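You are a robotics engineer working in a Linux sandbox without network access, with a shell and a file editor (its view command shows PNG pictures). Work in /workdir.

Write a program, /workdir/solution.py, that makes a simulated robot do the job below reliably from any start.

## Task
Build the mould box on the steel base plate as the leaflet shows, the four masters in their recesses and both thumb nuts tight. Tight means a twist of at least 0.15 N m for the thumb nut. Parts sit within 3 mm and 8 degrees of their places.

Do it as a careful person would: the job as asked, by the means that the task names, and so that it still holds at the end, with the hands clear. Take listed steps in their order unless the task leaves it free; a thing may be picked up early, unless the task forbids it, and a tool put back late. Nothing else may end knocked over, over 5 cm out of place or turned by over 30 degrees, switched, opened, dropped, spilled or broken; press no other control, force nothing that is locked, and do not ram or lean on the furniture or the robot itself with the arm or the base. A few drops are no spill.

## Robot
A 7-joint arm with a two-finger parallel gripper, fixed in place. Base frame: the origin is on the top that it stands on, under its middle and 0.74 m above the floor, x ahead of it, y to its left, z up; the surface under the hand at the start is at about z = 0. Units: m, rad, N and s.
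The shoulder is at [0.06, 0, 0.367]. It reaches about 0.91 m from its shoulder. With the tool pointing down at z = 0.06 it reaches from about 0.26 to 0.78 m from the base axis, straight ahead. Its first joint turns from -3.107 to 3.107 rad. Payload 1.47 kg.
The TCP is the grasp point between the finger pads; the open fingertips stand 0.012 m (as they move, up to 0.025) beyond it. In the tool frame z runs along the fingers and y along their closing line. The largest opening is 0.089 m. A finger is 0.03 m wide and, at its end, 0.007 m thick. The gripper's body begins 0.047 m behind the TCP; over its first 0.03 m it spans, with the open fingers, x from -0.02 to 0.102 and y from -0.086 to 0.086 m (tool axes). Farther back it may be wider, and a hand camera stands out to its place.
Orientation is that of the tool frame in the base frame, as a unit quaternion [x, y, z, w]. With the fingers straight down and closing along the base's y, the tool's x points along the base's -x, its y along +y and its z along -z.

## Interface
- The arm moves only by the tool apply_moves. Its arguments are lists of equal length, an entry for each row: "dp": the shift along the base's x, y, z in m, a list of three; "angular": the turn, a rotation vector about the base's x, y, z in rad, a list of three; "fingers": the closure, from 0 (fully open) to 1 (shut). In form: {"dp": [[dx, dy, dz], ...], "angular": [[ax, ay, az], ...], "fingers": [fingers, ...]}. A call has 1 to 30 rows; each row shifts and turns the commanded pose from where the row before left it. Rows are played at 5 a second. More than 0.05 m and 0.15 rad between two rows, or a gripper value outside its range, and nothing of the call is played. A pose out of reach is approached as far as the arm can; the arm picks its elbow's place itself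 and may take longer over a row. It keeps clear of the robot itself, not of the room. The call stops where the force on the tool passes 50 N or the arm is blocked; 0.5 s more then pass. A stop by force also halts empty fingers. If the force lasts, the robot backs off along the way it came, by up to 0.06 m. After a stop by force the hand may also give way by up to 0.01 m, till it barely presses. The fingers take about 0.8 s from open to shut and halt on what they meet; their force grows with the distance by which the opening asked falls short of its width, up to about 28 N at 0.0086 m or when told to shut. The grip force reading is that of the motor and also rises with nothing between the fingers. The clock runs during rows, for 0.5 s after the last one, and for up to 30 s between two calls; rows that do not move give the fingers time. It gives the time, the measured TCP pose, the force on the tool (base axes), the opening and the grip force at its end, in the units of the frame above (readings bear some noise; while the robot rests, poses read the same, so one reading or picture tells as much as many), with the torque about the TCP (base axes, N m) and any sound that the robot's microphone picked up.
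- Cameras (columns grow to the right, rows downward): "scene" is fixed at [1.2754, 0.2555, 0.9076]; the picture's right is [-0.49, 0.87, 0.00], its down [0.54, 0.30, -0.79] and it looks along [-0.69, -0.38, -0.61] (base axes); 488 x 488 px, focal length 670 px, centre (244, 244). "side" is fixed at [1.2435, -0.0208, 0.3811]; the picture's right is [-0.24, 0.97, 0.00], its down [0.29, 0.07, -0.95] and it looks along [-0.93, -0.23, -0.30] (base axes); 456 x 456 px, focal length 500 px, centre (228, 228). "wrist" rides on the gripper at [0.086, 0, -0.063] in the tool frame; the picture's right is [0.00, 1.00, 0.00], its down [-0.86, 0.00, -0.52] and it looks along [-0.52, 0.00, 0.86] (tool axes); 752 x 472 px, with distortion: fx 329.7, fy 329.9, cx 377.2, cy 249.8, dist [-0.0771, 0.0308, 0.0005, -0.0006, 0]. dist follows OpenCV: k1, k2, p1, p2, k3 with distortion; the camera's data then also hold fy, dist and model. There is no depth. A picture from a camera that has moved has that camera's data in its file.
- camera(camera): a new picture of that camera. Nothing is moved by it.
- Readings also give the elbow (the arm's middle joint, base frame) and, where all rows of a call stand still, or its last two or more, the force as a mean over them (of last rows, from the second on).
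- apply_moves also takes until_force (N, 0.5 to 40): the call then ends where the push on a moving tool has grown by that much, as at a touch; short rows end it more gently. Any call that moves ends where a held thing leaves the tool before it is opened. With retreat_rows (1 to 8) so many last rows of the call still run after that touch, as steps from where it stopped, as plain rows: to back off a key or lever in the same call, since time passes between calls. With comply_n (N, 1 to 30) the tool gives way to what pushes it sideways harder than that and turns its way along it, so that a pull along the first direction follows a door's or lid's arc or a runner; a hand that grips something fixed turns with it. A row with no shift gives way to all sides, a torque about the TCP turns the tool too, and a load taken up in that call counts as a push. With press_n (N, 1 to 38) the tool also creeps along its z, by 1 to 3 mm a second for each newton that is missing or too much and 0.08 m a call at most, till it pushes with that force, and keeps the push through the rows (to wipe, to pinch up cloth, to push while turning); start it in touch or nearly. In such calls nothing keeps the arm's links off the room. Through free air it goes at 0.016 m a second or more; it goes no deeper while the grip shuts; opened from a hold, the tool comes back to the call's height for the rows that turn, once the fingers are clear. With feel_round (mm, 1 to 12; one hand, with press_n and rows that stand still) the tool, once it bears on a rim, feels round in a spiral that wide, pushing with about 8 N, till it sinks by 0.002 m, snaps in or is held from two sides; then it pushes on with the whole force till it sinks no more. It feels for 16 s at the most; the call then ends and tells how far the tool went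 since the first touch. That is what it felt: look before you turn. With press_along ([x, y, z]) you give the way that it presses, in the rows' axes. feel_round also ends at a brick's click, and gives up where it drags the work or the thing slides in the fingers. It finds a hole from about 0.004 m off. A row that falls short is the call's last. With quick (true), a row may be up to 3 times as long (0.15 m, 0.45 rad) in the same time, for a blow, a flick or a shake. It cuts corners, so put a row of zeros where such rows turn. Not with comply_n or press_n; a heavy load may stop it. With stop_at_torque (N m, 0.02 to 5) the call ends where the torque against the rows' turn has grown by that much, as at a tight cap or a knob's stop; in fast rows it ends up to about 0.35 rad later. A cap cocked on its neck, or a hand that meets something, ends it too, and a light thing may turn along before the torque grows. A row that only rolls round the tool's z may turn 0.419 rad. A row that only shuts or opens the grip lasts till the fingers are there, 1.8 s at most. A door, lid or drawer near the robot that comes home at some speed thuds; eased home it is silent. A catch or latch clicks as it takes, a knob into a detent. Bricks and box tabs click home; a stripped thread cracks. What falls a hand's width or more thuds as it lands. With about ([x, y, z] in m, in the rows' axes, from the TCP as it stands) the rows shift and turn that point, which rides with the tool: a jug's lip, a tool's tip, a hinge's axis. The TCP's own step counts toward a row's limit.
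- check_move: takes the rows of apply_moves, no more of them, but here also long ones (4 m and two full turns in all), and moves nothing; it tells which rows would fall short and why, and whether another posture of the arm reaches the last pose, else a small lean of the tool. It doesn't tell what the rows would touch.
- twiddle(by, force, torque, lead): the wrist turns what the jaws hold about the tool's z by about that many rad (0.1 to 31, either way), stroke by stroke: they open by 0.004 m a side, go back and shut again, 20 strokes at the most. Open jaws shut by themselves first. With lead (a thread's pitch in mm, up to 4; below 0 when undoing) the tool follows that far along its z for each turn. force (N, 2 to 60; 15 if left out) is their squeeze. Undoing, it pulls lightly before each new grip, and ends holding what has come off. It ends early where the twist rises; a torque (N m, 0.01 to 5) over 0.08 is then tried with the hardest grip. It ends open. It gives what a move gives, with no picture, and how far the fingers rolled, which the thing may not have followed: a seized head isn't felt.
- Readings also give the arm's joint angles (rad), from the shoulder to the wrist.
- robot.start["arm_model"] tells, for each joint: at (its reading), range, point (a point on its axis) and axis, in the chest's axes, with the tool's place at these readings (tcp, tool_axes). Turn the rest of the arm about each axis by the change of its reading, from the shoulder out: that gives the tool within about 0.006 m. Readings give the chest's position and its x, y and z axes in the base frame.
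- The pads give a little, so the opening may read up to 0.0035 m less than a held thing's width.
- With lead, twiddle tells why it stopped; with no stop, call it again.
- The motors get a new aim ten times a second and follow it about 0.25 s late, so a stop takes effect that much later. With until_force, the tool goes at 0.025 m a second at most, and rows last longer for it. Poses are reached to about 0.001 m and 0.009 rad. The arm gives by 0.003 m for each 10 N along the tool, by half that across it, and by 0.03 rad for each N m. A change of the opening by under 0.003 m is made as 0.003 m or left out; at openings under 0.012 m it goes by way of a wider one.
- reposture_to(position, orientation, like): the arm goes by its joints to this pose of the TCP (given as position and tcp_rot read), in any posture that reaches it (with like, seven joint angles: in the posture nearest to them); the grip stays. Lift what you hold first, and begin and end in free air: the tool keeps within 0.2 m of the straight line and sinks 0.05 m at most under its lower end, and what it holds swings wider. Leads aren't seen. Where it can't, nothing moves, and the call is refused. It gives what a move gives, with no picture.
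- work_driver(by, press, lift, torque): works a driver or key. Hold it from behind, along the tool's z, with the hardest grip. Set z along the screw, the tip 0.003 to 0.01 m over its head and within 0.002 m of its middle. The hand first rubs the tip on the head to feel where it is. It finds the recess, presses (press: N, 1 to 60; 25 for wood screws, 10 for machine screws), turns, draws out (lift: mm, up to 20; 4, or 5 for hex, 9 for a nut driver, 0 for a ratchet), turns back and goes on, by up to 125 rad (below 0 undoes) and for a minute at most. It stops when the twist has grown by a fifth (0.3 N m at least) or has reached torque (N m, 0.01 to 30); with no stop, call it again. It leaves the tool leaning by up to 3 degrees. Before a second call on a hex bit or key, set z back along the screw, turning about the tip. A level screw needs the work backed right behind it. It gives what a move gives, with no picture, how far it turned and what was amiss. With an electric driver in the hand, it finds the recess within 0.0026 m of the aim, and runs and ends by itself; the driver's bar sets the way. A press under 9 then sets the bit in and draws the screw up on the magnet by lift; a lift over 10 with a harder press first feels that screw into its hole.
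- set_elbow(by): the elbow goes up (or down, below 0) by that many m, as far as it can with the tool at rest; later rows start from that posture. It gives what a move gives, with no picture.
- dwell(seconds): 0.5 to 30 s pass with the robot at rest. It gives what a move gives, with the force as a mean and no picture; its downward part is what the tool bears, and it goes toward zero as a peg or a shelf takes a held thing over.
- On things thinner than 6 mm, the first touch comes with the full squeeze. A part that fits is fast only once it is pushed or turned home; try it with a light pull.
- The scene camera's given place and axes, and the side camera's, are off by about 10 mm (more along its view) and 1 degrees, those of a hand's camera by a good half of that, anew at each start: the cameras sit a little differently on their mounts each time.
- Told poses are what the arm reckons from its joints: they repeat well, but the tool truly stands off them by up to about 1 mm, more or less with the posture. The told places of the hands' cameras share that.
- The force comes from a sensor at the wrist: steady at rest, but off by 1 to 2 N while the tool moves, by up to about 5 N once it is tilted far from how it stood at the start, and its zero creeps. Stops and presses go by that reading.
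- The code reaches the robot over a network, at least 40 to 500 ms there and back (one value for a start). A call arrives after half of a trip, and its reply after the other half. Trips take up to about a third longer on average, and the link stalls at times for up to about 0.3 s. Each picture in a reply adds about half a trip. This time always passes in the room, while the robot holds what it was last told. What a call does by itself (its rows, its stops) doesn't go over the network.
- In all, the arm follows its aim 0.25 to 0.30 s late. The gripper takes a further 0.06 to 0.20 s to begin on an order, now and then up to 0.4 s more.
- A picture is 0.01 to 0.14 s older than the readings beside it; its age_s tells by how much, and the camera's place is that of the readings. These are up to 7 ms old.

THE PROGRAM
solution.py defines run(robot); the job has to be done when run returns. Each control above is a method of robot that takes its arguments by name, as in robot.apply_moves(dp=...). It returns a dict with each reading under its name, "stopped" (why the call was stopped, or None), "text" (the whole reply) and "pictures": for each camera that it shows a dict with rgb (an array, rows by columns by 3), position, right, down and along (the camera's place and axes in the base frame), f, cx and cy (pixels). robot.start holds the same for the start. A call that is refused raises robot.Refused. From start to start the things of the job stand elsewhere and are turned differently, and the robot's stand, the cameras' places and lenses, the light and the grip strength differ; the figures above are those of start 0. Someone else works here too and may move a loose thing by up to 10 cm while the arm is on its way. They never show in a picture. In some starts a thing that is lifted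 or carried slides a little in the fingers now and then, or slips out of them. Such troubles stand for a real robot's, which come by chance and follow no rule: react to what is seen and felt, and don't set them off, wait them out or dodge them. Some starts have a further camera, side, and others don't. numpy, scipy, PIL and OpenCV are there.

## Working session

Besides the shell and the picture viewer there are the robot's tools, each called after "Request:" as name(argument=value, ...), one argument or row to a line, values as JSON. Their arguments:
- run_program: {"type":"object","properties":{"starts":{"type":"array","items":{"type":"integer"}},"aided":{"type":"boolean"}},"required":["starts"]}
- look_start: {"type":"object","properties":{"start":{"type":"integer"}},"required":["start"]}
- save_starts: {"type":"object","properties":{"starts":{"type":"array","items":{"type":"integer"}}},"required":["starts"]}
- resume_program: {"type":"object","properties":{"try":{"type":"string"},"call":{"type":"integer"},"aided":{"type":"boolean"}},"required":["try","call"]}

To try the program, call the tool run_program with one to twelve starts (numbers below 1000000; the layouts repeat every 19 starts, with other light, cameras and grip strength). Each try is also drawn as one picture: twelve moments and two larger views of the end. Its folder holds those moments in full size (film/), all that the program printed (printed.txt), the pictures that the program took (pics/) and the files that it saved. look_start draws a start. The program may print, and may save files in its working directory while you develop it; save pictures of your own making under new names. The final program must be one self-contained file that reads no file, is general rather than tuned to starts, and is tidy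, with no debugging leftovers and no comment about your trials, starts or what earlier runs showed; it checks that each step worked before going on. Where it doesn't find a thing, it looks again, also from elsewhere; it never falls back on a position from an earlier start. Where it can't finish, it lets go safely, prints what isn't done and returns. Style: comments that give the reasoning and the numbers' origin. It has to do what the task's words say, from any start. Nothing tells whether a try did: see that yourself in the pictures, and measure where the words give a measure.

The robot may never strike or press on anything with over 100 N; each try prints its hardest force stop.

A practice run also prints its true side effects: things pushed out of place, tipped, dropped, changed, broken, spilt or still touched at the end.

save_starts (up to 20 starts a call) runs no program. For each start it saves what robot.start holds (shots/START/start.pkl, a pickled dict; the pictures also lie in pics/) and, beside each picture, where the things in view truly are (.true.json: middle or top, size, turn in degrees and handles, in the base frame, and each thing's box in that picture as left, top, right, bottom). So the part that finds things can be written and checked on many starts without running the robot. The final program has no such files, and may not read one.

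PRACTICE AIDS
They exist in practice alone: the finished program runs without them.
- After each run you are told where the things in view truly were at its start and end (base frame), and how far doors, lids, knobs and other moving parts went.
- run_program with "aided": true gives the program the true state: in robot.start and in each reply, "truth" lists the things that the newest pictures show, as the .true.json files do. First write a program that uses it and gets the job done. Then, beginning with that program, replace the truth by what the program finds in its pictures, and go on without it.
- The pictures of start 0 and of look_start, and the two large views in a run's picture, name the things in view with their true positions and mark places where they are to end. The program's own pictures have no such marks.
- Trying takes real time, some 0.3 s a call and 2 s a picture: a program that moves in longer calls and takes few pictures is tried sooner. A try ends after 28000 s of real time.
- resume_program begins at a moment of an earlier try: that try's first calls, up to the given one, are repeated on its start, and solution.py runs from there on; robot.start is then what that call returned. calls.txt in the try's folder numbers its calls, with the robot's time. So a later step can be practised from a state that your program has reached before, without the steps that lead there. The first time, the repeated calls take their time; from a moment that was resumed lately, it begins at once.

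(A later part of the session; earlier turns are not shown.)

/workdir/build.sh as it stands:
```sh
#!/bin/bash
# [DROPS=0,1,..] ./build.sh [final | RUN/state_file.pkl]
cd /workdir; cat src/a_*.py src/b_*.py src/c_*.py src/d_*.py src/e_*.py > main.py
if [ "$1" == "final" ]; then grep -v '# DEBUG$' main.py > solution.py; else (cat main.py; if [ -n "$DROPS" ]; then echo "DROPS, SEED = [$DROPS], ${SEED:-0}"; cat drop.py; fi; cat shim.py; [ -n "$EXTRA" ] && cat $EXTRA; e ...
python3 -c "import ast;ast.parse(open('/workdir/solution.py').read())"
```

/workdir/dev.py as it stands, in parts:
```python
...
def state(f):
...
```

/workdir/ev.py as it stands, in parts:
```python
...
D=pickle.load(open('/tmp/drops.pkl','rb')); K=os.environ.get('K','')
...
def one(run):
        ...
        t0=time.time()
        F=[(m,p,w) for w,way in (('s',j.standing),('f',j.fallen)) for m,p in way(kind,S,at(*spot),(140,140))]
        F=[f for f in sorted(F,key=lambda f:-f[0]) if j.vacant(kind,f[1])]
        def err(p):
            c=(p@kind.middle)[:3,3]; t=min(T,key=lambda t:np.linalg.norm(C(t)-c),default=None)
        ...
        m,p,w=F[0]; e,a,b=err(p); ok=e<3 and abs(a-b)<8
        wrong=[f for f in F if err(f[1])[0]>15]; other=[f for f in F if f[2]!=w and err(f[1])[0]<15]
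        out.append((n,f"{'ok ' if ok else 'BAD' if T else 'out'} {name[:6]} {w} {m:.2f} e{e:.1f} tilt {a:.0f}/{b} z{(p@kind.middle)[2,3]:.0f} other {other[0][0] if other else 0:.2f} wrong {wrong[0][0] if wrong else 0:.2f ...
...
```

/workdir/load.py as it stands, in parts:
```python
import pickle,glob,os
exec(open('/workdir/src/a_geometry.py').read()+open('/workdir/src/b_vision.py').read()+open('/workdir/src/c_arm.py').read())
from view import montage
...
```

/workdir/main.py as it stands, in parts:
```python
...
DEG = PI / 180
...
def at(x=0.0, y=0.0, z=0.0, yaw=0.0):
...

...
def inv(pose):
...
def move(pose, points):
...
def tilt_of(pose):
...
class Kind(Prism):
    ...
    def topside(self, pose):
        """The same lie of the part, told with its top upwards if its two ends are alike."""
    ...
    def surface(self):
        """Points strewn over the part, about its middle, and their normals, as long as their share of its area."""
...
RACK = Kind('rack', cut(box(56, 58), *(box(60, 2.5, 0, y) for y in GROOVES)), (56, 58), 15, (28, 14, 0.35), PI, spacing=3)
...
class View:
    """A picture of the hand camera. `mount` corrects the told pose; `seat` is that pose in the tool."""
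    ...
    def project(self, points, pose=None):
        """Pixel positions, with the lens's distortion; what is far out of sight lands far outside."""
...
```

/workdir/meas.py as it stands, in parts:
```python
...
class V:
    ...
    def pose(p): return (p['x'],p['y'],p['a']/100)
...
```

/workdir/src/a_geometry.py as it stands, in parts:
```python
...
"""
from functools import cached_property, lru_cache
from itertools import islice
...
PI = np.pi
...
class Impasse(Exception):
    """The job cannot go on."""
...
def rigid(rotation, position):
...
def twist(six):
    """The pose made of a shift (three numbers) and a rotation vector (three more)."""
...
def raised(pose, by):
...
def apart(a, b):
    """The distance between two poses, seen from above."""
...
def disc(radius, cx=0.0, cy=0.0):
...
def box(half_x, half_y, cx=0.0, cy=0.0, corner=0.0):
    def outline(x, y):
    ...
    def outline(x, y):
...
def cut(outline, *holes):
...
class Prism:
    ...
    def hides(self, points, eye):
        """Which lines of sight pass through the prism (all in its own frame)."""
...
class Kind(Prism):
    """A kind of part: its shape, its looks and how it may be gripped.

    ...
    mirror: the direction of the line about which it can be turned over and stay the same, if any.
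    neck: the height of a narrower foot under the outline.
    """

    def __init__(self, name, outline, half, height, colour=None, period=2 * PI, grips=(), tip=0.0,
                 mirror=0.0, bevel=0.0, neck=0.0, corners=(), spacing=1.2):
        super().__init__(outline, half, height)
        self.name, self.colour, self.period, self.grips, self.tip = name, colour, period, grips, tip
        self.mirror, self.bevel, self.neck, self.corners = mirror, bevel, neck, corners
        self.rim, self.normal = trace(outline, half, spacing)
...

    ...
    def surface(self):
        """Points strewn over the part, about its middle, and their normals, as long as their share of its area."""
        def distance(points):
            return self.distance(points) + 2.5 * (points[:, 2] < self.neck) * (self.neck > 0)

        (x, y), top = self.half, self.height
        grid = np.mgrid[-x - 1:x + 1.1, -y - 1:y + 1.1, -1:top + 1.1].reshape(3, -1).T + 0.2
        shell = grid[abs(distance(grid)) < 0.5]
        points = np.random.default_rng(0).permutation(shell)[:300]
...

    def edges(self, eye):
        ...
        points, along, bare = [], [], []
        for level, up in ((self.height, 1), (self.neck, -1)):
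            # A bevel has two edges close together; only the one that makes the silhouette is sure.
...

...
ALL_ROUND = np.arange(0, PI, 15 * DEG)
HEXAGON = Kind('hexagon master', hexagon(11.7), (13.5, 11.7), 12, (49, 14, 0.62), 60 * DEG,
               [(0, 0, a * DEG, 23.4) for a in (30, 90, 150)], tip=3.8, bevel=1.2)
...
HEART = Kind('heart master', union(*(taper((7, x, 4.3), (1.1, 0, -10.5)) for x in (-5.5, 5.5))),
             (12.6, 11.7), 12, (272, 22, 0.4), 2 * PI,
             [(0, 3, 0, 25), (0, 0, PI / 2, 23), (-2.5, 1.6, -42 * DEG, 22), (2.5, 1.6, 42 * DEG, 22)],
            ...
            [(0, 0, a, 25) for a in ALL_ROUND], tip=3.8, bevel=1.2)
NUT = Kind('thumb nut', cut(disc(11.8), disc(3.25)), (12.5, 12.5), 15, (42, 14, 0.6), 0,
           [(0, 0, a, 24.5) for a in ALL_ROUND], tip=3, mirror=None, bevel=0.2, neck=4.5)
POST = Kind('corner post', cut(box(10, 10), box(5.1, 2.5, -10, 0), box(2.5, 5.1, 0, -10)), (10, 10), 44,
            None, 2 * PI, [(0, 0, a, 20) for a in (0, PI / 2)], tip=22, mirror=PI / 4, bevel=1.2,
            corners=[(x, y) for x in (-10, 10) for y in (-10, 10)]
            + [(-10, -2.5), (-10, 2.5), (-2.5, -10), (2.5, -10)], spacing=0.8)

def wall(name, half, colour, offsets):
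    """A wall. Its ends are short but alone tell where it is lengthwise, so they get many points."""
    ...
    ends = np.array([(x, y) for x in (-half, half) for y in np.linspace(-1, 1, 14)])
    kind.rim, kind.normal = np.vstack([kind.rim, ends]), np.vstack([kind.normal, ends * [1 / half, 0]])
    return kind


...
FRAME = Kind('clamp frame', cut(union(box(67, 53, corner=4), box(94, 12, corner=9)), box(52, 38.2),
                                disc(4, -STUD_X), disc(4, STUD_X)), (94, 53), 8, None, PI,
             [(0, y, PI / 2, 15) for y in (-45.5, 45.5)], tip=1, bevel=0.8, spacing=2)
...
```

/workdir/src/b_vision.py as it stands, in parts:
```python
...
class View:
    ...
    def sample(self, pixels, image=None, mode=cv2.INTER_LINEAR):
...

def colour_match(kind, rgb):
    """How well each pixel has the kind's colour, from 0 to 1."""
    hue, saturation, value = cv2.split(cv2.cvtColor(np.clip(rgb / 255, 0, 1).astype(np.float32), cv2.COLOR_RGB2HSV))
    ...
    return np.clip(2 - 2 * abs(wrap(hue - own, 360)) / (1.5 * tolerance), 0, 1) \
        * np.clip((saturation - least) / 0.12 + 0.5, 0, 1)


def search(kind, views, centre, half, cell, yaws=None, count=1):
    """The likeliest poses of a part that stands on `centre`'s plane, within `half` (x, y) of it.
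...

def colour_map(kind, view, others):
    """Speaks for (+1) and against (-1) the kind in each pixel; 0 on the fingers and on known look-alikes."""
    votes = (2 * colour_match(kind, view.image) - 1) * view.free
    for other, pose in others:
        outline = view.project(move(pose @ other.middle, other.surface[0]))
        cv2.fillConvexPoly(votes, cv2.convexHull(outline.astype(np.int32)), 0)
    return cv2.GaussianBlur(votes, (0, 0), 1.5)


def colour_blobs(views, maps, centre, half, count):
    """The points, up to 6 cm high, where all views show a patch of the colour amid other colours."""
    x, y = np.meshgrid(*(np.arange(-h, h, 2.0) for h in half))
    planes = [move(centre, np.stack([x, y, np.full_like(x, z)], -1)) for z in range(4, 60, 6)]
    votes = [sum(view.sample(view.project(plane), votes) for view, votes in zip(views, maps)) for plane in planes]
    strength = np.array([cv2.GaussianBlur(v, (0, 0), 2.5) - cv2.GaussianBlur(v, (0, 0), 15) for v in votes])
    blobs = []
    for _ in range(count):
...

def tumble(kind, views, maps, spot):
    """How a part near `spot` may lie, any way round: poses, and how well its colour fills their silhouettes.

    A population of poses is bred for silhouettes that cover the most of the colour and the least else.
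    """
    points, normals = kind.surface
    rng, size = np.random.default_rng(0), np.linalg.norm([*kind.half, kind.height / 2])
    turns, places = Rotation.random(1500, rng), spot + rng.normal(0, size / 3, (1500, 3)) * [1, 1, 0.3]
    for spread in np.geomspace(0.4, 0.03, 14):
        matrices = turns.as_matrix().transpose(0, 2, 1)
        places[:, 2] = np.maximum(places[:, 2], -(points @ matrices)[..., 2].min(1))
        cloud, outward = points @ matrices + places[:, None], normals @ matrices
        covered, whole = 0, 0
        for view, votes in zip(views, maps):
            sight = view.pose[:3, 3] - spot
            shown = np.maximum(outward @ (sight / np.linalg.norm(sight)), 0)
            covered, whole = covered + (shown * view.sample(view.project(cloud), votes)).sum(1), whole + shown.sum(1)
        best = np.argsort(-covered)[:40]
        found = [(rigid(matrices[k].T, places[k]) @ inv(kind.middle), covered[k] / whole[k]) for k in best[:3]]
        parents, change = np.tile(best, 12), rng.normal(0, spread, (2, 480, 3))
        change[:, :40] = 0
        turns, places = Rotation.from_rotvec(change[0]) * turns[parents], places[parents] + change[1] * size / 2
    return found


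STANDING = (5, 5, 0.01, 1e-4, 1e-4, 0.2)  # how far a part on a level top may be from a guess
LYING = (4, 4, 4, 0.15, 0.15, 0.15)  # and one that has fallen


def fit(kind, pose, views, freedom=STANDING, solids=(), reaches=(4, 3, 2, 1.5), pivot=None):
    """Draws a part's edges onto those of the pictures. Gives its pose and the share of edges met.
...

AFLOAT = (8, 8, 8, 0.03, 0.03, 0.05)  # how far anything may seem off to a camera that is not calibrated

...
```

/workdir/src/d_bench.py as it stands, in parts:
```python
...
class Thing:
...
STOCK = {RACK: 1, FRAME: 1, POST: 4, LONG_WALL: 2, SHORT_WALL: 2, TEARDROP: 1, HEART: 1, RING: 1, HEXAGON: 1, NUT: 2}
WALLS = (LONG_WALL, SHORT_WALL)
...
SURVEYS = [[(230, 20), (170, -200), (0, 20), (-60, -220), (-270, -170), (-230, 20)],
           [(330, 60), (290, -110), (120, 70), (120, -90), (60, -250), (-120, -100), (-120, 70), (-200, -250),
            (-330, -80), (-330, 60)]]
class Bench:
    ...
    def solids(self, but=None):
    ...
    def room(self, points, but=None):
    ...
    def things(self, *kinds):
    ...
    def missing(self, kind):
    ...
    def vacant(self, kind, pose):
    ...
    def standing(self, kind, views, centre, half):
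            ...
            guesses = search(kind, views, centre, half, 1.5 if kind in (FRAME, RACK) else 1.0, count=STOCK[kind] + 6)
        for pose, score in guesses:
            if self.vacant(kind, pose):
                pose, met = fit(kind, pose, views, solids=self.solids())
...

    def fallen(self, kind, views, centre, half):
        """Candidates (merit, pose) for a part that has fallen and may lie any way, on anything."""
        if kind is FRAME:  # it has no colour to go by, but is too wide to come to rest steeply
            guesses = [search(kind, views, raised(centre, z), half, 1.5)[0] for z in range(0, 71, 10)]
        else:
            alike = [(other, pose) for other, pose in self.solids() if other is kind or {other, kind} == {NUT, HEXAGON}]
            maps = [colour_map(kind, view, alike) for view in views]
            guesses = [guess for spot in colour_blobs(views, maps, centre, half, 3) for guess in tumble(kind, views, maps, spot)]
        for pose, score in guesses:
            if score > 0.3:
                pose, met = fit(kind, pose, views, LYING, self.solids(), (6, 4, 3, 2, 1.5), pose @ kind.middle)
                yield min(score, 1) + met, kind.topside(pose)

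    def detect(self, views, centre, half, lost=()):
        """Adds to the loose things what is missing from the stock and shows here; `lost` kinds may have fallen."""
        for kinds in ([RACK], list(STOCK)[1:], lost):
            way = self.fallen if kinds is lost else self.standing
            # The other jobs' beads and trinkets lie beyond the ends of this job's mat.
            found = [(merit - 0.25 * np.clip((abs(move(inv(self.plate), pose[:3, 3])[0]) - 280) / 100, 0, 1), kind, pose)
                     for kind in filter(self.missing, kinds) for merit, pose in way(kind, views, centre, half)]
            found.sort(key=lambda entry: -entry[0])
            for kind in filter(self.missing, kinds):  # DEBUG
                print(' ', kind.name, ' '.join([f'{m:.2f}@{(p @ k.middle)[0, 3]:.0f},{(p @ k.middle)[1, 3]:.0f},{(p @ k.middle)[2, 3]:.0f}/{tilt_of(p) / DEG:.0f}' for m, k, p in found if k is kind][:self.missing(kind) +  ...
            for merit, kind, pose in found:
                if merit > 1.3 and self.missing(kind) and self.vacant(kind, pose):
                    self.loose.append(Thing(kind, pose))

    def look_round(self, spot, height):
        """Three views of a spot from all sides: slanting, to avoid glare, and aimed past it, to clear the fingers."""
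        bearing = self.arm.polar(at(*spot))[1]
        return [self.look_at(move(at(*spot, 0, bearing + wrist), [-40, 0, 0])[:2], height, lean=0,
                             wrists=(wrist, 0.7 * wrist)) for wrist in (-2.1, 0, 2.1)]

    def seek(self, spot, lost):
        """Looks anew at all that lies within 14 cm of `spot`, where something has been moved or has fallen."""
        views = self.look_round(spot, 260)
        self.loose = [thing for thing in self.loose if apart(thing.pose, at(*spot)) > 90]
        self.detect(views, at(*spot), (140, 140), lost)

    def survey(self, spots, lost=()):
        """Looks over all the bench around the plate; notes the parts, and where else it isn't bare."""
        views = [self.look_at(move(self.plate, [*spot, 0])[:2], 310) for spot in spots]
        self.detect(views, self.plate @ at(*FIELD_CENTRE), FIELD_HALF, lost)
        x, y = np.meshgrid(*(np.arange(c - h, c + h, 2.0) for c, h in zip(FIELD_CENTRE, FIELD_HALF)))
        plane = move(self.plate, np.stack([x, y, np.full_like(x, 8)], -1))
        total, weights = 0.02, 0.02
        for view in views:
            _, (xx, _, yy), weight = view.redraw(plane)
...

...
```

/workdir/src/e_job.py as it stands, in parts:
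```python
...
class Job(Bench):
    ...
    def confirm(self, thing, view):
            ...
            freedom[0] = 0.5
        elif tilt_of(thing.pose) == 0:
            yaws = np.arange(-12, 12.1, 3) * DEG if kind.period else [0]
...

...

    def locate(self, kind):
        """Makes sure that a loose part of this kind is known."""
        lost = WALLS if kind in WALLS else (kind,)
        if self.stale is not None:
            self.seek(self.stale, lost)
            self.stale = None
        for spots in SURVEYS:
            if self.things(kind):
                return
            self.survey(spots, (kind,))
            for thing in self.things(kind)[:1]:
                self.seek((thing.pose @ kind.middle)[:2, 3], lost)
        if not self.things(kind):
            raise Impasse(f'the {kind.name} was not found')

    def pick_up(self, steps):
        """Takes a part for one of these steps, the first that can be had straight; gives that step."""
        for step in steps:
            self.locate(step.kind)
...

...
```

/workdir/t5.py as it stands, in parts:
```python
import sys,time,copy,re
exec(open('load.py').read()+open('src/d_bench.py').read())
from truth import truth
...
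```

View /tmp/a.png

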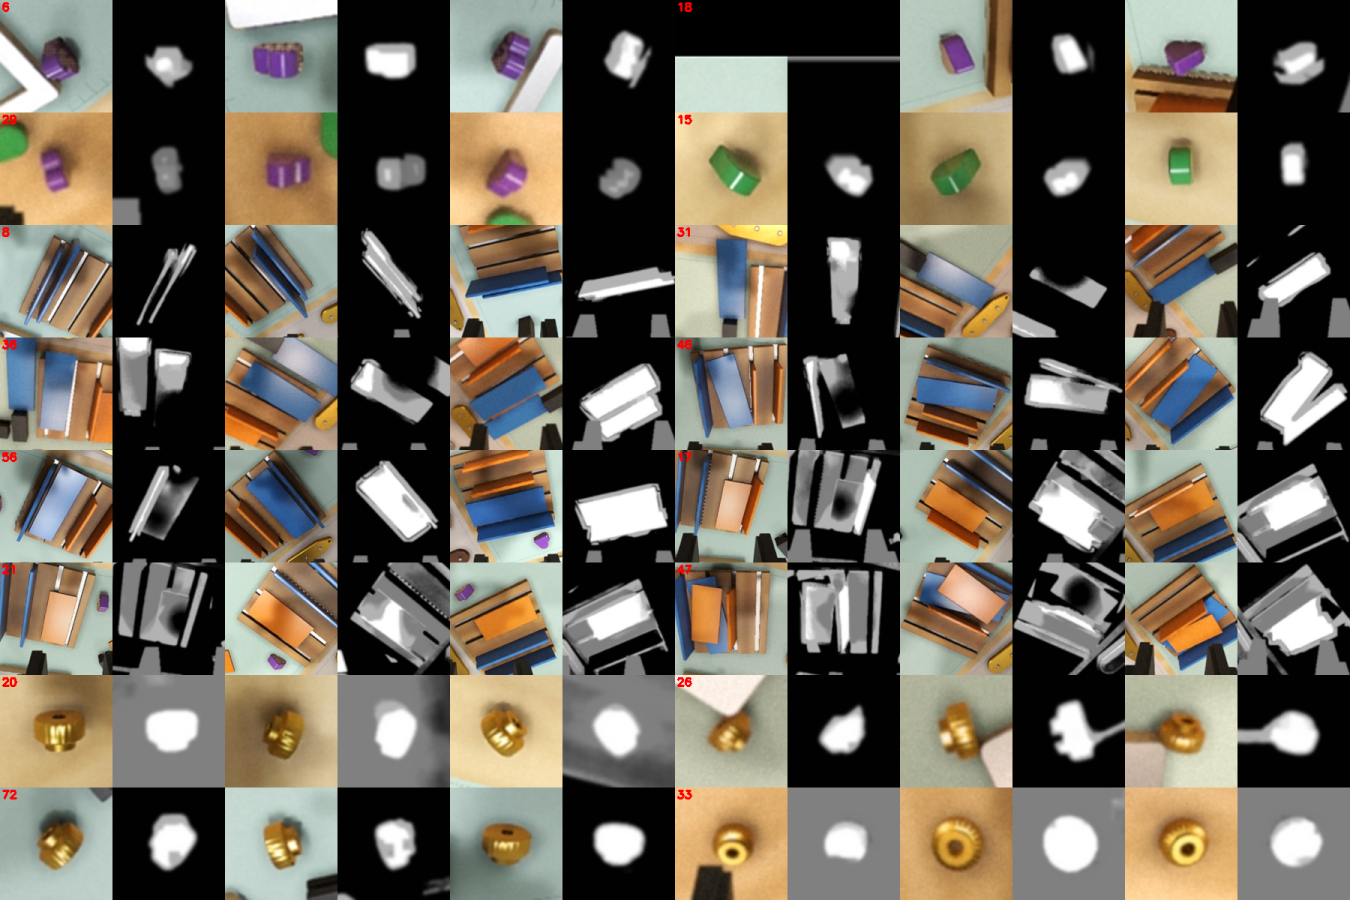

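```bash
cd /workdir; cat > n2.py <<'E'
exec(open('ev.py').read().split("from multiprocessing")[0])
rows=[]
for n in (20,26,72):
    r,name,spot,st,P,T=D[n]; j=state(st); S=[View(p,j.arm.mount,j.arm.seat,w) for p,w in P]
    t=min(T,key=lambda t:np.linalg.norm(np.array(t['centre'])[:2]*1000-spot)); c=np.array(t['centre'])*1000; print(t)
    row=[]
    for v in S:
        u=v.project(c); d=np.linalg.norm(v.pose[:3,3]-c); s=10*d/330/ (1/ ((inv(v.pose)@[*c,1])[2]/d))**0  # ~10 px per mm
        M=np.array([[s,0,180-s*u[0]],[0,s,180-s*u[1]]]); im=cv2.warpAffine(v.picture['rgb'],M,(360,360),flags=cv2.INTER_CUBIC); row.append(im)
    rows.append(np.hstack(row))
cv2.imwrite('/tmp/a.png',np.vstack(rows)[...,::-1])
E
python3 n2.py; ls start0/pics shots | head -20
```

```text
{'name': 'thumb nut', 'centre': [0.635, -0.12, 0.013], 'size': [0.025, 0.025, 0.015], 'yaw': 147.0, 'tilt': 90, 'foot_top_z': [-0.003, 0.029]}
{'name': 'thumb nut', 'centre': [0.579, -0.258, 0.013], 'size': [0.025, 0.025, 0.015], 'yaw': 170.0, 'tilt': 90, 'foot_top_z': [-0.003, 0.029]}
{'name': 'thumb nut', 'centre': [0.579, -0.385, 0.013], 'size': [0.025, 0.025, 0.015], 'yaw': 164.0, 'tilt': 90, 'foot_top_z': [-0.004, 0.029]}
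shots:
0
1
10
11
12
13
14
15
16
17
18
2
3
4
5
6
7
8
9
```

View /tmp/a.png

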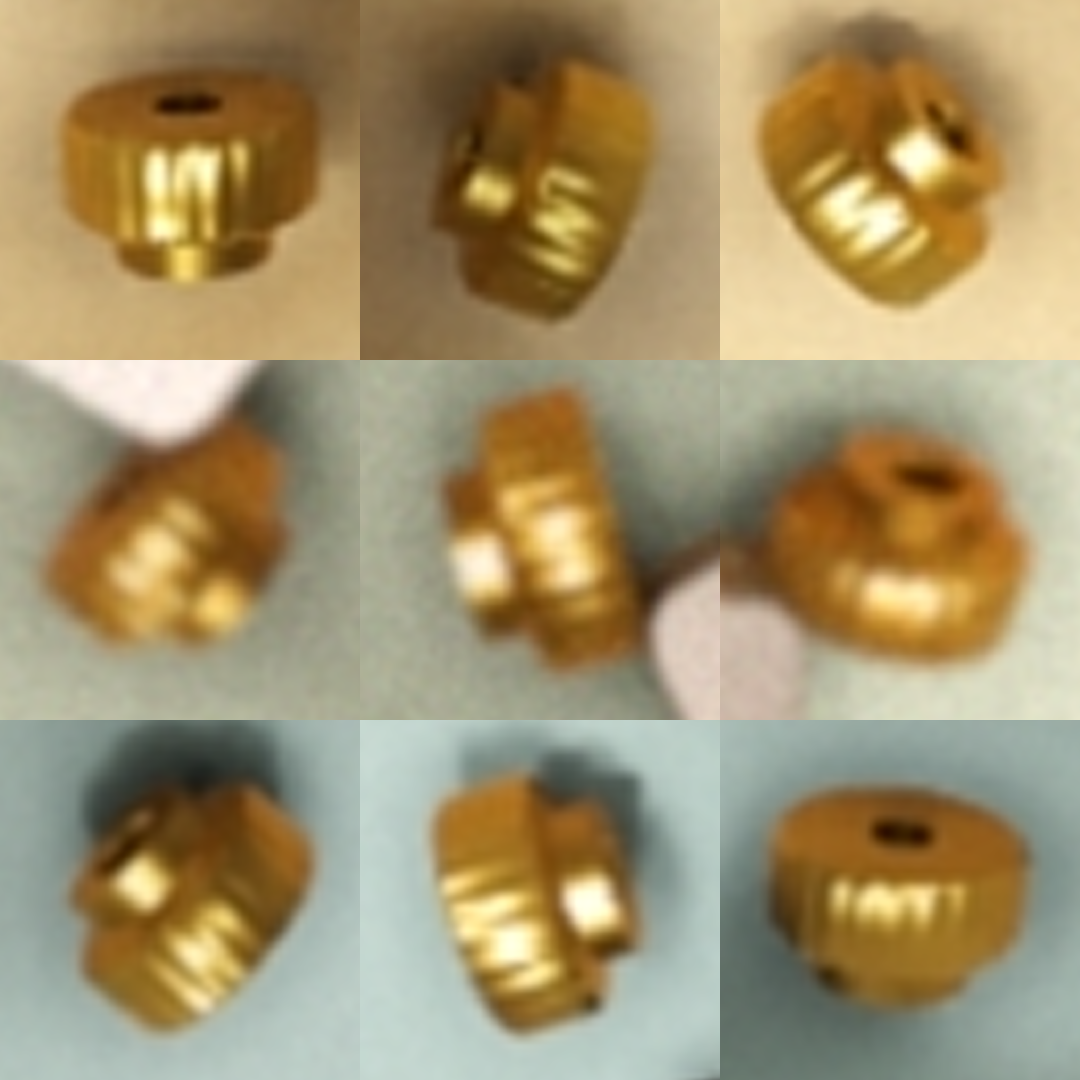

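```bash
cd /workdir; cp -r src src_v3; python3 - <<'E'
import re
p='src/a_geometry.py'; s=open(p).read()
s=s.replace("""    neck: the height of a narrower foot under the outline.
""","")
s=s.replace("mirror=0.0, bevel=0.0, neck=0.0, corners=(), spacing=1.2):","mirror=0.0, bevel=0.0, corners=(), spacing=1.2):")
s=s.replace("self.mirror, self.bevel, self.neck, self.corners = mirror, bevel, neck, corners","self.mirror, self.bevel, self.corners = mirror, bevel, corners")
s=s.replace("""        def distance(points):
            return self.distance(points) + 2.5 * (points[:, 2] < self.neck) * (self.neck > 0)

""","")
s=s.replace("shell = grid[abs(distance(grid)) < 0.5]","shell = grid[abs(self.distance(grid)) < 0.5]")
s=s.replace("((self.height, 1), (self.neck, -1))","((self.height, 1), (0, -1))")
old=s[s.index("NUT = Kind('thumb nut'"):s.index("POST = Kind(")]
s=s.replace(old,"")
s=s.replace("""def wall(name, half, colour, offsets):""",'''class Nut(Kind):
    """The thumb nut: a knurled head, 10 mm high, on a narrower neck."""

    def __init__(self):
        head, neck = (Kind('tier', cut(disc(radius), disc(3.25)), (radius, radius), height, bevel=0.2)
                      for radius, height in ((11.8, 10), (7.6, 5)))
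        super().__init__('thumb nut', head.outline, (12.5, 12.5), 15, (42, 14, 0.6), 0,
                         [(0, 0, a, 24.5) for a in ALL_ROUND], tip=3, mirror=None)
        self.tiers = [(head, np.array([0, 0, 5])), (neck, np.zeros(3))]

    def distance(self, points):
        return np.minimum(*(tier.distance(points - foot) for tier, foot in self.tiers))

    def edges(self, eye):
        edges = [np.add(tier.edges(eye - foot), [[foot], [0 * foot]]) for tier, foot in self.tiers]
        points, along = np.hstack(edges)
        shown = ~self.hides(points, eye)
        return points[shown], along[shown]


NUT = Nut()


def wall(name, half, colour, offsets):''')
s=s.replace("(272, 22, 0.4)","(279, 26, 0.4)")
s=s.replace("""    kind.rim, kind.normal = np.vstack([kind.rim, ends]), np.vstack([kind.normal, ends * [1 / half, 0]])
""","""    kind.rim, kind.normal = np.vstack([kind.rim, ends]), np.vstack([kind.normal, ends * [1 / half, 0]])
    kind.flat = Kind(name, box(half, 18), (half, 18), 4, colour, PI, spacing=2)  # the same wall, lying
""")
open(p,'w').write(s)

p='src/b_vision.py'; s=open(p).read()
s=s.replace('''def colour_match(kind, rgb):
    """How well each pixel has the kind's colour, from 0 to 1."""''','''def colour_match(kind, rgb, paled=1.0):
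    """How well each pixel has the kind's colour, or that share of its saturation, from 0 to 1."""''')
s=s.replace("np.clip((saturation - least) / 0.12 + 0.5, 0, 1)","np.clip((saturation - least * paled) / 0.12 + 0.5, 0, 1)")
old=s[s.index("def colour_map("):s.index("    for other, pose in others:")]
s=s.replace(old,'''def colour_map(kind, view, others):
    """Speaks for (+1) and against (-1) the kind in each pixel; 0 on the fingers and on known look-alikes.

    Glare pales a part and its glossy faces mirror other things, so whatever stands out from the
    bench counts a little for it, if it has the hue or lies beside the full colour.
    """
    ratio = np.log((view.image + 8) / (cv2.medianBlur(view.picture['rgb'], 81) + np.float32(8)))
    shade = -ratio.mean(2)  # up to 0.5 in mere shadows
    odd = np.clip(np.linalg.norm(ratio + shade[..., None], axis=2) / 0.1 + np.maximum(shade - 0.45, 0) / 0.15 - 1, 0, 1)
    if kind is POST:
        full = pale = np.clip((shade - 0.55) / 0.25, 0, 1) * np.clip((130 - view.image.max(2)) / 30, 0, 1)
    else:
        full, pale = (colour_match(kind, view.image, paled) for paled in (1, 0.45))
    full = cv2.morphologyEx(full, cv2.MORPH_CLOSE, np.ones((7, 7)))
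    votes = (np.maximum(2 * full, 1.4 * odd * np.maximum(pale, cv2.dilate(full, np.ones((13, 13))))) - 1) * view.free
''')
s=s.replace("return cv2.GaussianBlur(votes, (0, 0), 1.5)","return cv2.GaussianBlur(votes, (0, 0), 1)")
old=s[s.index("def tumble("):s.index("STANDING = ")]
s=s.replace(old,'''def tumble(kind, views, maps, spot):
    """How a part near `spot` may lie, any way round: poses, and how well its colour fills their silhouettes.

    Eight herds of poses are bred, each on its own, to cover the most of the colour and the least else.
    """
    points, normals = kind.surface
    rng, size = np.random.default_rng(0), np.linalg.norm([*kind.half, kind.height / 2])
    turns, places = Rotation.random(1600, rng), spot + rng.normal(0, size / 3, (1600, 3)) * [1, 1, 0.3]
    for spread in np.geomspace(0.4, 0.03, 14):
        matrices = turns.as_matrix().transpose(0, 2, 1)
        places[:, 2] = np.maximum(places[:, 2], -(points @ matrices)[..., 2].min(1))
        cloud, outward = points @ matrices + places[:, None], normals @ matrices
        covered, whole = 0, 0
        for view, votes in zip(views, maps):
            sight = view.pose[:3, 3] - spot
            shown = np.maximum(outward @ (sight / np.linalg.norm(sight)), 0)
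            covered, whole = covered + (shown * view.sample(view.project(cloud), votes)).sum(1), whole + shown.sum(1)
        herds = np.arange(len(covered)).reshape(8, -1)
        best = np.take_along_axis(herds, np.argsort(-covered[herds])[:, :5], 1)
        found = [(rigid(matrices[k].T, places[k]) @ inv(kind.middle), covered[k] / whole[k]) for k in best[:, 0]]
        parents, change = np.tile(best, 14).ravel(), rng.normal(0, spread, (2, 8, 70, 3))
        change[:, :, :5] = 0
        turn, shift = change.reshape(2, -1, 3)
        turns, places = Rotation.from_rotvec(turn) * turns[parents], places[parents] + shift * size / 2
    return found


''')
open(p,'w').write(s)

p='src/d_bench.py'; s=open(p).read()
old=s[s.index("        if kind is FRAME:  # it has no colour"):s.index("        for pose, score in guesses:\n            if score > 0.3")]
s=s.replace(old,'''        guesses = []
        if kind is FRAME:  # it has no colour to go by, but is too wide to come to rest steeply
            guesses = [search(kind, views, raised(centre, z), half, 1.5)[0] for z in range(0, 71, 10)]
        elif kind in WALLS:  # mostly it lies flat: on the bench, the rack or plate, the masters or the posts
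            guesses = [(pose @ twist([0, 18, 2, PI / 2, 0, 0]), score) for z in (0, 7, 15, 22, 30, 52)
                       for pose, score in search(kind.flat, views, raised(centre, z), half, 1.5, count=2)]
        if kind is not FRAME:
            alike = [(other, pose) for other, pose in self.solids() if other is kind or {other, kind} == {NUT, HEXAGON}]
            maps = [colour_map(kind, view, alike) for view in views]
            guesses += [guess for spot in colour_blobs(views, maps, centre, half, 3) for guess in tumble(kind, views, maps, spot)]
''')
open(p,'w').write(s)
E
./build.sh; time V=1 python3 ev.py
```

```text
11 ok  clamp  f 1.76 e0.8 tilt 0/0 z3 other 1.73 wrong 0.89 22s
37 ok  clamp  f 1.69 e1.2 tilt 1/0 z3 other 1.66 wrong 0.83 16s
48 ok  clamp  f 1.72 e0.8 tilt 0/0 z4 other 1.71 wrong 0.93 18s
62 ok  clamp  f 1.83 e1.4 tilt 0/0 z4 other 1.81 wrong 0.91 21s
75 ok  clamp  f 1.80 e0.9 tilt 0/0 z3 other 1.76 wrong 0.95 16s
1 ok  corner f 1.45 e0.8 tilt 89/90 z10 other 0.84 wrong 0.63 5s
4 BAD corner f 1.26 e0.6 tilt 75/65 z18 other 0.84 wrong 0.66 5s
7 ok  corner s 1.82 e0.4 tilt 0/0 z22 other 1.74 wrong 0.85 7s
10 ok  corner f 1.63 e1.0 tilt 90/90 z11 other 0.00 wrong 0.69 7s
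13 ok  corner f 1.54 e0.6 tilt 90/90 z10 other 0.79 wrong 0.69 7s
16 ok  corner f 1.41 e1.0 tilt 90/90 z10 other 0.63 wrong 0.81 8s
19 ok  corner f 1.17 e1.4 tilt 90/90 z10 other 0.00 wrong 0.67 5s
22 ok  corner f 1.43 e1.2 tilt 89/90 z10 other 0.82 wrong 0.78 8s
25 ok  corner f 1.58 e0.8 tilt 89/90 z10 other 0.82 wrong 0.81 7s
27 ok  corner f 1.14 e0.7 tilt 90/90 z10 other 0.00 wrong 0.61 6s
30 BAD corner f 0.91 e180.2 tilt 80/90 z9 other 0.00 wrong 0.91 5s
35 BAD corner s 0.65 e14.7 tilt 0/90 z22 other 0.00 wrong 0.59 6s
39 ok  corner f 1.70 e0.5 tilt 90/90 z10 other 0.83 wrong 0.75 6s
42 ok  corner f 1.38 e0.6 tilt 90/90 z10 other 0.75 wrong 0.66 6s
45 ok  corner f 1.48 e0.6 tilt 89/90 z11 other 0.00 wrong 0.73 7s
49 ok  corner f 1.41 e0.6 tilt 89/90 z10 other 0.00 wrong 0.59 6s
52 ok  corner f 1.61 e1.0 tilt 90/90 z11 other 0.92 wrong 0.62 8s
55 ok  corner f 1.57 e1.1 tilt 90/90 z10 other 0.00 wrong 0.69 8s
60 out corner f 1.22 e999.0 tilt 0/0 z10 other 0.00 wrong 1.22 7s
64 ok  corner f 1.42 e0.9 tilt 90/90 z11 other 0.68 wrong 0.68 5s
66 ok  corner f 1.59 e0.9 tilt 90/90 z11 other 0.71 wrong 0.79 6s
69 ok  corner f 1.60 e0.6 tilt 90/90 z10 other 0.64 wrong 0.80 7s
74 ok  corner f 1.43 e1.0 tilt 90/90 z10 other 0.81 wrong 0.65 5s
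6 ok  heart  f 1.21 e1.0 tilt 89/90 z9 other 1.08 wrong 0.00 6s
18 BAD heart  s 1.38 e5.8 tilt 0/90 z6 other 1.24 wrong 0.49 4s
29 ok  heart  f 1.10 e0.8 tilt 88/90 z8 other 1.01 wrong 1.06 5s
44 ok  heart  s 1.84 e0.2 tilt 0/0 z6 other 1.58 wrong 0.88 5s
54 ok  heart  s 1.84 e0.7 tilt 0/0 z6 other 1.40 wrong 0.00 4s
68 ok  heart  s 1.69 e0.9 tilt 0/0 z6 other 1.14 wrong 0.54 5s
0 ok  hexago s 1.83 e0.6 tilt 0/0 z6 other 1.21 wrong 0.00 4s
12 ok  hexago s 1.73 e1.1 tilt 0/0 z6 other 1.65 wrong 1.33 5s
24 ok  hexago s 1.79 e0.4 tilt 0/0 z6 other 0.87 wrong 0.00 5s
38 ok  hexago s 1.76 e0.8 tilt 0/0 z6 other 1.66 wrong 0.37 5s
63 ok  hexago s 1.82 e0.9 tilt 0/0 z6 other 1.68 wrong 0.85 5s
8 BAD long w f 1.20 e68.3 tilt 87/0 z24 other 0.00 wrong 1.20 8s
23 BAD long w f 1.20 e30.5 tilt 85/9 z40 other 0.00 wrong 1.20 9s
31 ok  long w f 1.63 e2.4 tilt 85/90 z4 other 0.00 wrong 1.33 12s
36 ok  long w f 1.76 e1.3 tilt 85/90 z18 other 0.00 wrong 1.40 11s
46 ok  long w f 1.82 e1.2 tilt 85/90 z18 other 0.54 wrong 1.03 12s
56 ok  long w f 1.72 e0.5 tilt 87/90 z17 other 0.84 wrong 1.22 10s
61 ok  long w f 1.83 e1.1 tilt 86/90 z17 other 0.43 wrong 1.30 12s
70 ok  long w f 1.73 e1.4 tilt 89/90 z18 other 0.63 wrong 1.04 14s
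9 ok  ring m s 1.66 e0.6 tilt 0/0 z6 other 1.52 wrong 0.78 5s
32 ok  ring m s 1.62 e0.1 tilt 0/0 z6 other 1.17 wrong 0.76 5s
57 ok  ring m s 1.75 e1.4 tilt 0/0 z6 other 1.51 wrong 1.01 4s
71 ok  ring m s 1.86 e0.2 tilt 0/0 z6 other 1.66 wrong 0.00 6s
5 ok  short  f 1.89 e0.4 tilt 89/90 z2 other 0.00 wrong 1.15 8s
17 ok  short  f 1.91 e2.1 tilt 89/90 z17 other 0.52 wrong 1.10 7s
21 ok  short  f 1.85 e1.7 tilt 89/90 z2 other 0.00 wrong 1.16 9s
28 ok  short  f 1.63 e0.9 tilt 20/19 z29 other 0.88 wrong 1.19 10s
34 BAD short  f 1.70 e0.7 tilt 82/90 z17 other 1.48 wrong 1.16 9s
43 ok  short  s 1.80 e0.3 tilt 0/0 z24 other 1.38 wrong 1.16 8s
47 ok  short  f 1.69 e0.7 tilt 89/90 z21 other 0.43 wrong 1.10 10s
53 ok  short  f 1.61 e0.7 tilt 3/5 z24 other 1.48 wrong 1.34 8s
59 ok  short  f 1.91 e0.7 tilt 89/90 z2 other 0.00 wrong 1.27 8s
67 ok  short  f 1.71 e0.9 tilt 55/54 z27 other 0.00 wrong 1.29 11s
73 ok  short  f 1.56 e1.0 tilt 0/0 z18 other 0.00 wrong 1.47 8s
3 ok  teardr s 1.90 e0.6 tilt 0/0 z6 other 0.78 wrong 0.00 5s
15 BAD teardr s 1.24 e2.1 tilt 0/90 z6 other 0.92 wrong 0.57 5s
41 ok  teardr s 1.79 e1.0 tilt 0/0 z6 other 1.39 wrong 0.66 5s
51 ok  teardr s 1.92 e0.7 tilt 0/0 z6 other 1.59 wrong 0.00 8s
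2 BAD thumb  f 1.29 e3.6 tilt 138/48 z14 other 1.20 wrong 0.35 4s
14 ok  thumb  s 1.73 e1.1 tilt 0/0 z7 other 0.94 wrong 0.00 4s
20 BAD thumb  f 1.35 e3.6 tilt 82/90 z13 other 1.31 wrong 0.33 5s
26 ok  thumb  f 1.45 e0.2 tilt 91/90 z13 other 1.21 wrong 0.00 4s
33 ok  thumb  f 1.54 e0.4 tilt 178/180 z8 other 1.33 wrong 0.69 5s
40 ok  thumb  s 1.84 e1.1 tilt 0/0 z7 other 1.34 wrong 0.89 6s
50 ok  thumb  f 1.60 e0.9 tilt 179/180 z8 other 1.43 wrong 0.00 7s
58 BAD thumb  f 1.33 e3.6 tilt 140/90 z15 other 1.24 wrong 0.00 4s
65 ok  thumb  f 1.67 e0.8 tilt 49/48 z11 other 1.19 wrong 0.71 4s
72 ok  thumb  f 1.52 e0.8 tilt 89/90 z13 other 1.24 wrong 0.00 6s
64 of 75
real	4m53.348s
user	9m10.930s
sys	0m14.633s
```

```bash
cd /workdir; python3 - <<'E'
p='src/b_vision.py'; s=open(p).read()
old=s[s.index("def tumble("):s.index("STANDING = ")]
s=s.replace(old,'''def colour_fill(kind, views, maps, turns, places):
    """For poses of a part's middle: the votes within its silhouettes, and the silhouettes' area."""
    points, normals = (np.einsum('nij,kj->nki', turns, vectors, optimize=True) for vectors in kind.surface)
    filled, area = 0, 0
    for view, votes in zip(views, maps):
        sight = view.pose[:3, 3] - places.mean(0)
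        shown = np.maximum(normals @ (sight / np.linalg.norm(sight)), 0)
        filled += (shown * view.sample(view.project(points + places[:, None]), votes)).sum(1)
        area += shown.sum(1)
    return filled, area


def tumble(kind, views, maps, spot):
    """How a part near `spot` may lie, any way round.

    Eight herds of poses are bred, each on its own, to cover the most of the colour and the least else.
    """
    rng, size = np.random.default_rng(0), np.linalg.norm([*kind.half, kind.height / 2])
    turns, places = Rotation.random(1600, rng), spot + rng.normal(0, size / 3, (1600, 3)) * [1, 1, 0.3]
    for spread in np.geomspace(0.4, 0.03, 14):
        matrices = turns.as_matrix()
        places[:, 2] = np.maximum(places[:, 2], -(matrices[:, 2] @ kind.surface[0].T).min(1))
        filled, _ = colour_fill(kind, views, maps, matrices, places)
        herds = np.arange(len(filled)).reshape(8, -1)
        best = np.take_along_axis(herds, np.argsort(-filled[herds])[:, :5], 1)
        found = [rigid(matrices[k], places[k]) @ inv(kind.middle) for k in best[:, 0] if filled[k] > 0]
        parents, change = np.tile(best, 14).ravel(), rng.normal(0, spread, (2, 8, 70, 3))
        change[:, :, :5] = 0
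        turn, shift = change.reshape(2, -1, 3)
        turns, places = Rotation.from_rotvec(turn) * turns[parents], places[parents] + shift * size / 2
    return found


''')
s=s.replace("""LYING = (4, 4, 4, 0.15, 0.15, 0.15)  # and one that has fallen
""","")
s=s.replace("""AFLOAT = (8, 8, 8""",'''def fit_fallen(kind, pose, views, solids):
    """Fits a part that may lie any way. If it seems to lie flat on a face, as it mostly does, it is taken to."""
    pose, met = fit(kind, pose, views, (4, 4, 4, 0.15, 0.15, 0.15), solids, (6, 4, 3, 2, 1.5), pose @ kind.middle)
    axis, pivot = pose[:3, abs(pose[2, :3]).argmax()], at(*(pose @ kind.middle)[:3, 3])
    if abs(axis[2]) > np.cos(12 * DEG):
        level = pivot @ twist([0, 0, 0, *np.cross(axis, [0, 0, np.sign(axis[2])])]) @ inv(pivot) @ pose
        level, level_met = fit(kind, level, views, (3, 3, 3, 1e-4, 1e-4, 0.15), solids, pivot=pivot)
        if level_met > met - 0.06:
            return level, max(met, level_met)
    return pose, met


AFLOAT = (8, 8, 8''')
open(p,'w').write(s)

p='src/d_bench.py'; s=open(p).read()
old=s[s.index("    def fallen(self"):s.index("    def look_round(")]
s=s.replace(old,'''    def fallen(self, kind, views, centre, half):
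        """Candidates (merit, pose) for a part that has fallen and may lie any way, on anything."""
        solids = self.solids()
        if kind is FRAME:  # it has no colour to go by, but is too wide to come to rest steeply
            for pose, score in (search(kind, views, raised(centre, z), half, 1.5)[0] for z in range(0, 71, 10)):
                pose, met = fit_fallen(kind, pose, views, solids)
                yield min(score, 1) + met, pose
            return
        alike = [(other, pose) for other, pose in solids if other is kind or {other, kind} == {NUT, HEXAGON}]
        maps = [colour_map(kind, view, alike) for view in views]
        guesses = [pose for spot in colour_blobs(views, maps, centre, half, 3) for pose in tumble(kind, views, maps, spot)]
        if kind is NUT:  # the same head, with the neck on its other side
            guesses += [pose @ twist([0, 0, 20, PI, 0, 0]) for pose in guesses]
        if kind in WALLS:  # lying flat: on the bench, the rack or the plate, the masters, the posts
            guesses += [pose @ twist([0, 18, 2, PI / 2, 0, 0]) for z in (0, 7, 15, 22, 30, 52)
                        for pose, _ in search(kind.flat, views, raised(centre, z), half, 1.5, count=2)]
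        fits = [fit_fallen(kind, pose, views, solids) for pose in guesses]
        fits += [fit(kind, pose, views, solids=solids) for _, pose in self.standing(kind, views, centre, half)]
        for pose, met in fits:
            middle = (pose @ kind.middle)[None]
            filled, area = colour_fill(kind, views, maps, middle[:, :3, :3], middle[:, :3, 3])
            yield met + 0.7 * (filled / area)[0] + 0.4, kind.topside(pose)

    def detect(self, views, centre, half, lost=()):
        """Adds to the loose things what is missing from the stock and shows here; `lost` kinds may have fallen."""
        for kinds in ([RACK], list(STOCK)[1:], lost):
            way = self.fallen if kinds is lost else self.standing
            # The other jobs' beads and trinkets lie beyond the ends of this job's mat.
            found = [(merit - 0.25 * np.clip((abs(move(inv(self.plate), pose[:3, 3])[0]) - 280) / 100, 0, 1), kind, pose)
                     for kind in filter(self.missing, kinds) for merit, pose in way(kind, views, centre, half)]
            found.sort(key=lambda entry: -entry[0])
            for kind in filter(self.missing, kinds):  # DEBUG
                print(' ', kind.name, ' '.join([f'{m:.2f}@{(p @ k.middle)[0, 3]:.0f},{(p @ k.middle)[1, 3]:.0f},{(p @ k.middle)[2, 3]:.0f}/{tilt_of(p) / DEG:.0f}' for m, k, p in found if k is kind][:self.missing(kind) + 1]))  # DEBUG
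            for merit, kind, pose in found:
                # A merit is about 1 for the outline plus 1 for the colour. A fallen part can pass for
                # a standing one, so doubtful ones wait until all the ways to lie are compared.
                least = 1.6 if kind in lost and kinds is not lost else 1.3
                if merit > least and self.missing(kind) and self.vacant(kind, pose):
                    self.loose.append(Thing(kind, pose))

''')
open(p,'w').write(s)
p='src/e_job.py'; s=open(p).read()
s=s.replace("elif tilt_of(thing.pose) == 0:","elif tilt_of(thing.pose) < 0.01:")
open(p,'w').write(s)
p='ev.py'; s=open(p).read()
s=s.replace("""for m,p in way(kind,S,at(*spot),(140,140))]
""","""for m,p in way(kind,S,at(*spot),(140,140))]
        F=[(m+(0 if w=='f' else 1 if m>1.6 else -9),p,w) for m,p,w in F]
""")
s=s.replace("""other=[f for f in F if f[2]!=w and err(f[1])[0]<15]""","""other=[f for f in F if abs(err(f[1])[1]-a)>25 and err(f[1])[0]<15]""")
open(p,'w').write(s)
E
./build.sh; time V=1 python3 ev.py | grep -v " s 2\."
```

```text
1 ok  corner f 1.54 e0.8 tilt 90/90 z10 other 1.10 wrong 0.70 14s
4 ok  corner f 1.55 e1.1 tilt 65/65 z18 other 1.27 wrong 0.90 11s
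10 ok  corner f 1.79 e1.0 tilt 90/90 z11 other 1.30 wrong 0.95 14s
13 ok  corner f 1.74 e0.6 tilt 90/90 z10 other 1.18 wrong 0.81 12s
16 ok  corner f 1.55 e1.0 tilt 90/90 z10 other 0.99 wrong 1.08 13s
19 ok  corner f 1.53 e1.4 tilt 90/90 z10 other 0.00 wrong 0.83 20s
22 ok  corner f 1.66 e1.1 tilt 90/90 z10 other 0.94 wrong 0.56 12s
25 ok  corner f 1.74 e0.8 tilt 90/90 z10 other 1.16 wrong 0.72 13s
27 ok  corner f 1.42 e0.7 tilt 90/90 z10 other 0.00 wrong 0.33 11s
30 ok  corner f 1.30 e0.6 tilt 90/90 z10 other 0.81 wrong 1.15 11s
35 ok  corner f 1.26 e0.5 tilt 90/90 z10 other 0.58 wrong 0.91 12s
39 ok  corner f 1.83 e0.5 tilt 90/90 z10 other 1.18 wrong 0.70 13s
42 ok  corner f 1.60 e0.6 tilt 90/90 z10 other 0.76 wrong 0.92 10s
45 ok  corner f 1.68 e0.7 tilt 90/90 z11 other 0.90 wrong 0.59 11s
49 ok  corner f 1.67 e0.6 tilt 90/90 z10 other 0.00 wrong 0.55 11s
52 ok  corner f 1.79 e1.0 tilt 90/90 z11 other 1.19 wrong 0.31 13s
55 ok  corner f 1.64 e1.2 tilt 90/90 z10 other 0.00 wrong 0.76 12s
60 out corner f 1.46 e999.0 tilt 0/0 z10 other 0.00 wrong 1.46 11s
64 ok  corner f 1.63 e0.9 tilt 90/90 z10 other 1.00 wrong 0.92 12s
66 ok  corner f 1.75 e0.9 tilt 90/90 z11 other 1.00 wrong 1.02 12s
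69 ok  corner f 1.77 e0.6 tilt 90/90 z10 other 0.90 wrong 0.62 11s
74 ok  corner f 1.61 e1.0 tilt 90/90 z10 other 1.02 wrong 0.99 13s
6 BAD heart  f 1.46 e4.8 tilt 84/90 z11 other 1.20 wrong 0.00 10s
18 ok  heart  f 1.49 e0.5 tilt 90/90 z11 other 1.27 wrong 1.13 13s
29 ok  heart  f 1.38 e0.9 tilt 90/90 z8 other 0.93 wrong 0.16 11s
8 ok  long w f 1.30 e0.2 tilt 0/0 z33 other 0.75 wrong 0.96 21s
23 BAD long w f 0.95 e43.0 tilt 90/9 z-1 other 0.00 wrong 0.95 14s
31 ok  long w f 1.33 e0.5 tilt 90/90 z2 other 1.13 wrong 1.07 13s
36 ok  long w f 1.24 e0.5 tilt 90/90 z17 other 1.10 wrong 1.02 14s
46 ok  long w f 1.43 e1.7 tilt 90/90 z18 other 0.93 wrong 1.08 18s
56 ok  long w f 1.43 e2.5 tilt 90/90 z17 other 1.02 wrong 0.94 14s
61 ok  long w f 1.66 e1.2 tilt 90/90 z17 other 0.83 wrong 1.12 16s
70 ok  long w f 1.65 e1.7 tilt 90/90 z19 other 1.02 wrong 0.64 17s
5 ok  short  f 1.72 e0.3 tilt 90/90 z2 other 0.00 wrong 0.92 15s
17 ok  short  f 1.57 e2.2 tilt 90/90 z17 other 0.92 wrong 0.90 15s
21 ok  short  f 1.31 e1.8 tilt 90/90 z2 other 0.00 wrong 1.09 15s
28 ok  short  f 1.74 e1.2 tilt 19/19 z29 other 0.00 wrong 0.96 15s
34 BAD short  f 1.48 e0.7 tilt 82/90 z17 other 1.44 wrong 0.86 11s
47 ok  short  f 1.27 e0.6 tilt 90/90 z21 other 0.79 wrong 1.09 12s
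53 ok  short  f 1.74 e0.7 tilt 3/5 z24 other 1.33 wrong 1.17 13s
59 ok  short  f 1.81 e0.9 tilt 90/90 z2 other 0.00 wrong 1.26 14s
67 ok  short  f 1.73 e0.9 tilt 55/54 z27 other 1.35 wrong 0.95 11s
73 ok  short  f 1.70 e1.0 tilt 0/0 z18 other 1.11 wrong 1.02 14s
15 ok  teardr f 1.37 e1.9 tilt 87/90 z6 other 0.90 wrong 0.18 12s
2 ok  thumb  f 1.83 e0.7 tilt 49/48 z12 other 1.44 wrong 0.22 9s
20 ok  thumb  f 1.73 e1.4 tilt 90/90 z12 other 1.48 wrong 0.07 12s
26 BAD thumb  f 1.35 e3.1 tilt 138/90 z13 other 1.33 wrong 0.82 11s
33 ok  thumb  f 1.68 e0.5 tilt 180/180 z8 other 1.63 wrong 1.07 13s
50 ok  thumb  f 1.73 e0.8 tilt 180/180 z8 other 1.70 wrong 0.00 12s
58 BAD thumb  f 1.50 e1.0 tilt 124/90 z12 other 1.45 wrong 0.62 11s
65 ok  thumb  f 1.79 e0.8 tilt 49/48 z11 other 1.48 wrong 0.78 11s
72 ok  thumb  f 1.66 e0.8 tilt 90/90 z13 other 1.34 wrong 0.61 12s
70 of 75
real	8m15.157s
user	15m27.581s
sys	0m35.975s
```

```bash
cd /workdir; python3 - <<'E'
p='src/d_bench.py'; s=open(p).read()
s=s.replace("""            yield met + 0.7 * (filled / area)[0] + 0.4, kind.topside(pose)
""","""            # It can't be sunk into the bench, and is not likely to hang in the air.
            points = move(middle[0], kind.surface[0])
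            gap = abs(min(points[:, 2].min(), max(0, self.room(points))))
            yield met + 0.7 * (filled / area)[0] + 0.5 - 0.05 * np.clip(gap - 2, 0, 4), kind.topside(pose)
""")
old=s[s.index("    def seek("):s.index("    def survey(")]
s=s.replace(old,'''    def seek(self, spot, lost):
        """Looks anew at all that lies within 14 cm of `spot`, where something has been moved or has fallen."""
        views = self.look_round(spot, 260)
        self.loose = [thing for thing in self.loose if apart(thing.pose, at(*spot)) > 90]
        self.detect(views, at(*spot), (140, 140), lost)

    def inspect(self, thing):
        """Looks closely at how a fallen thing lies."""
        spot = (thing.pose @ thing.kind.middle)[:2, 3]
        views = self.look_round(spot, 175)
        self.loose.remove(thing)
        self.detect(views, at(*spot), (40, 40), [thing.kind])

''')
open(p,'w').write(s)
p='src/e_job.py'; s=open(p).read()
old=s[s.index("    def locate("):s.index("    def pick_up(")]
s=s.replace(old,'''    def locate(self, kind):
        """Makes sure that a loose part of this kind is known, and how it lies."""
        lost, known = WALLS if kind in WALLS else (kind,), list(self.loose)
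        looks = [partial(self.survey, spots, lost) for spots in SURVEYS]
        if self.stale is not None:
            looks.insert(0, partial(self.seek, self.stale, lost))
        for look in looks:
            if self.stale is None and self.things(kind):
                return
            look()
            for thing in self.things(kind):
                if thing not in known and tilt_of(thing.pose) > 0.01:
                    self.inspect(thing)
            self.stale, known = None, list(self.loose)
        if not self.things(kind):
            raise Impasse(f'the {kind.name} was not found')

''')
open(p,'w').write(s)
p='src/a_geometry.py'; s=open(p).read()
s=s.replace("import cached_property, lru_cache","import cached_property, lru_cache, partial")
open(p,'w').write(s)
E
DROPS=0,2,4,6,8,11,12,13 SEED=1 ./build.sh; grep -n "_rng =" solution.py | cut -c1-100
```

```text
1624:_take, _dropped, _rng = Job.take, set(), np.random.default_rng(SEED + int(__import__('os').getc
```

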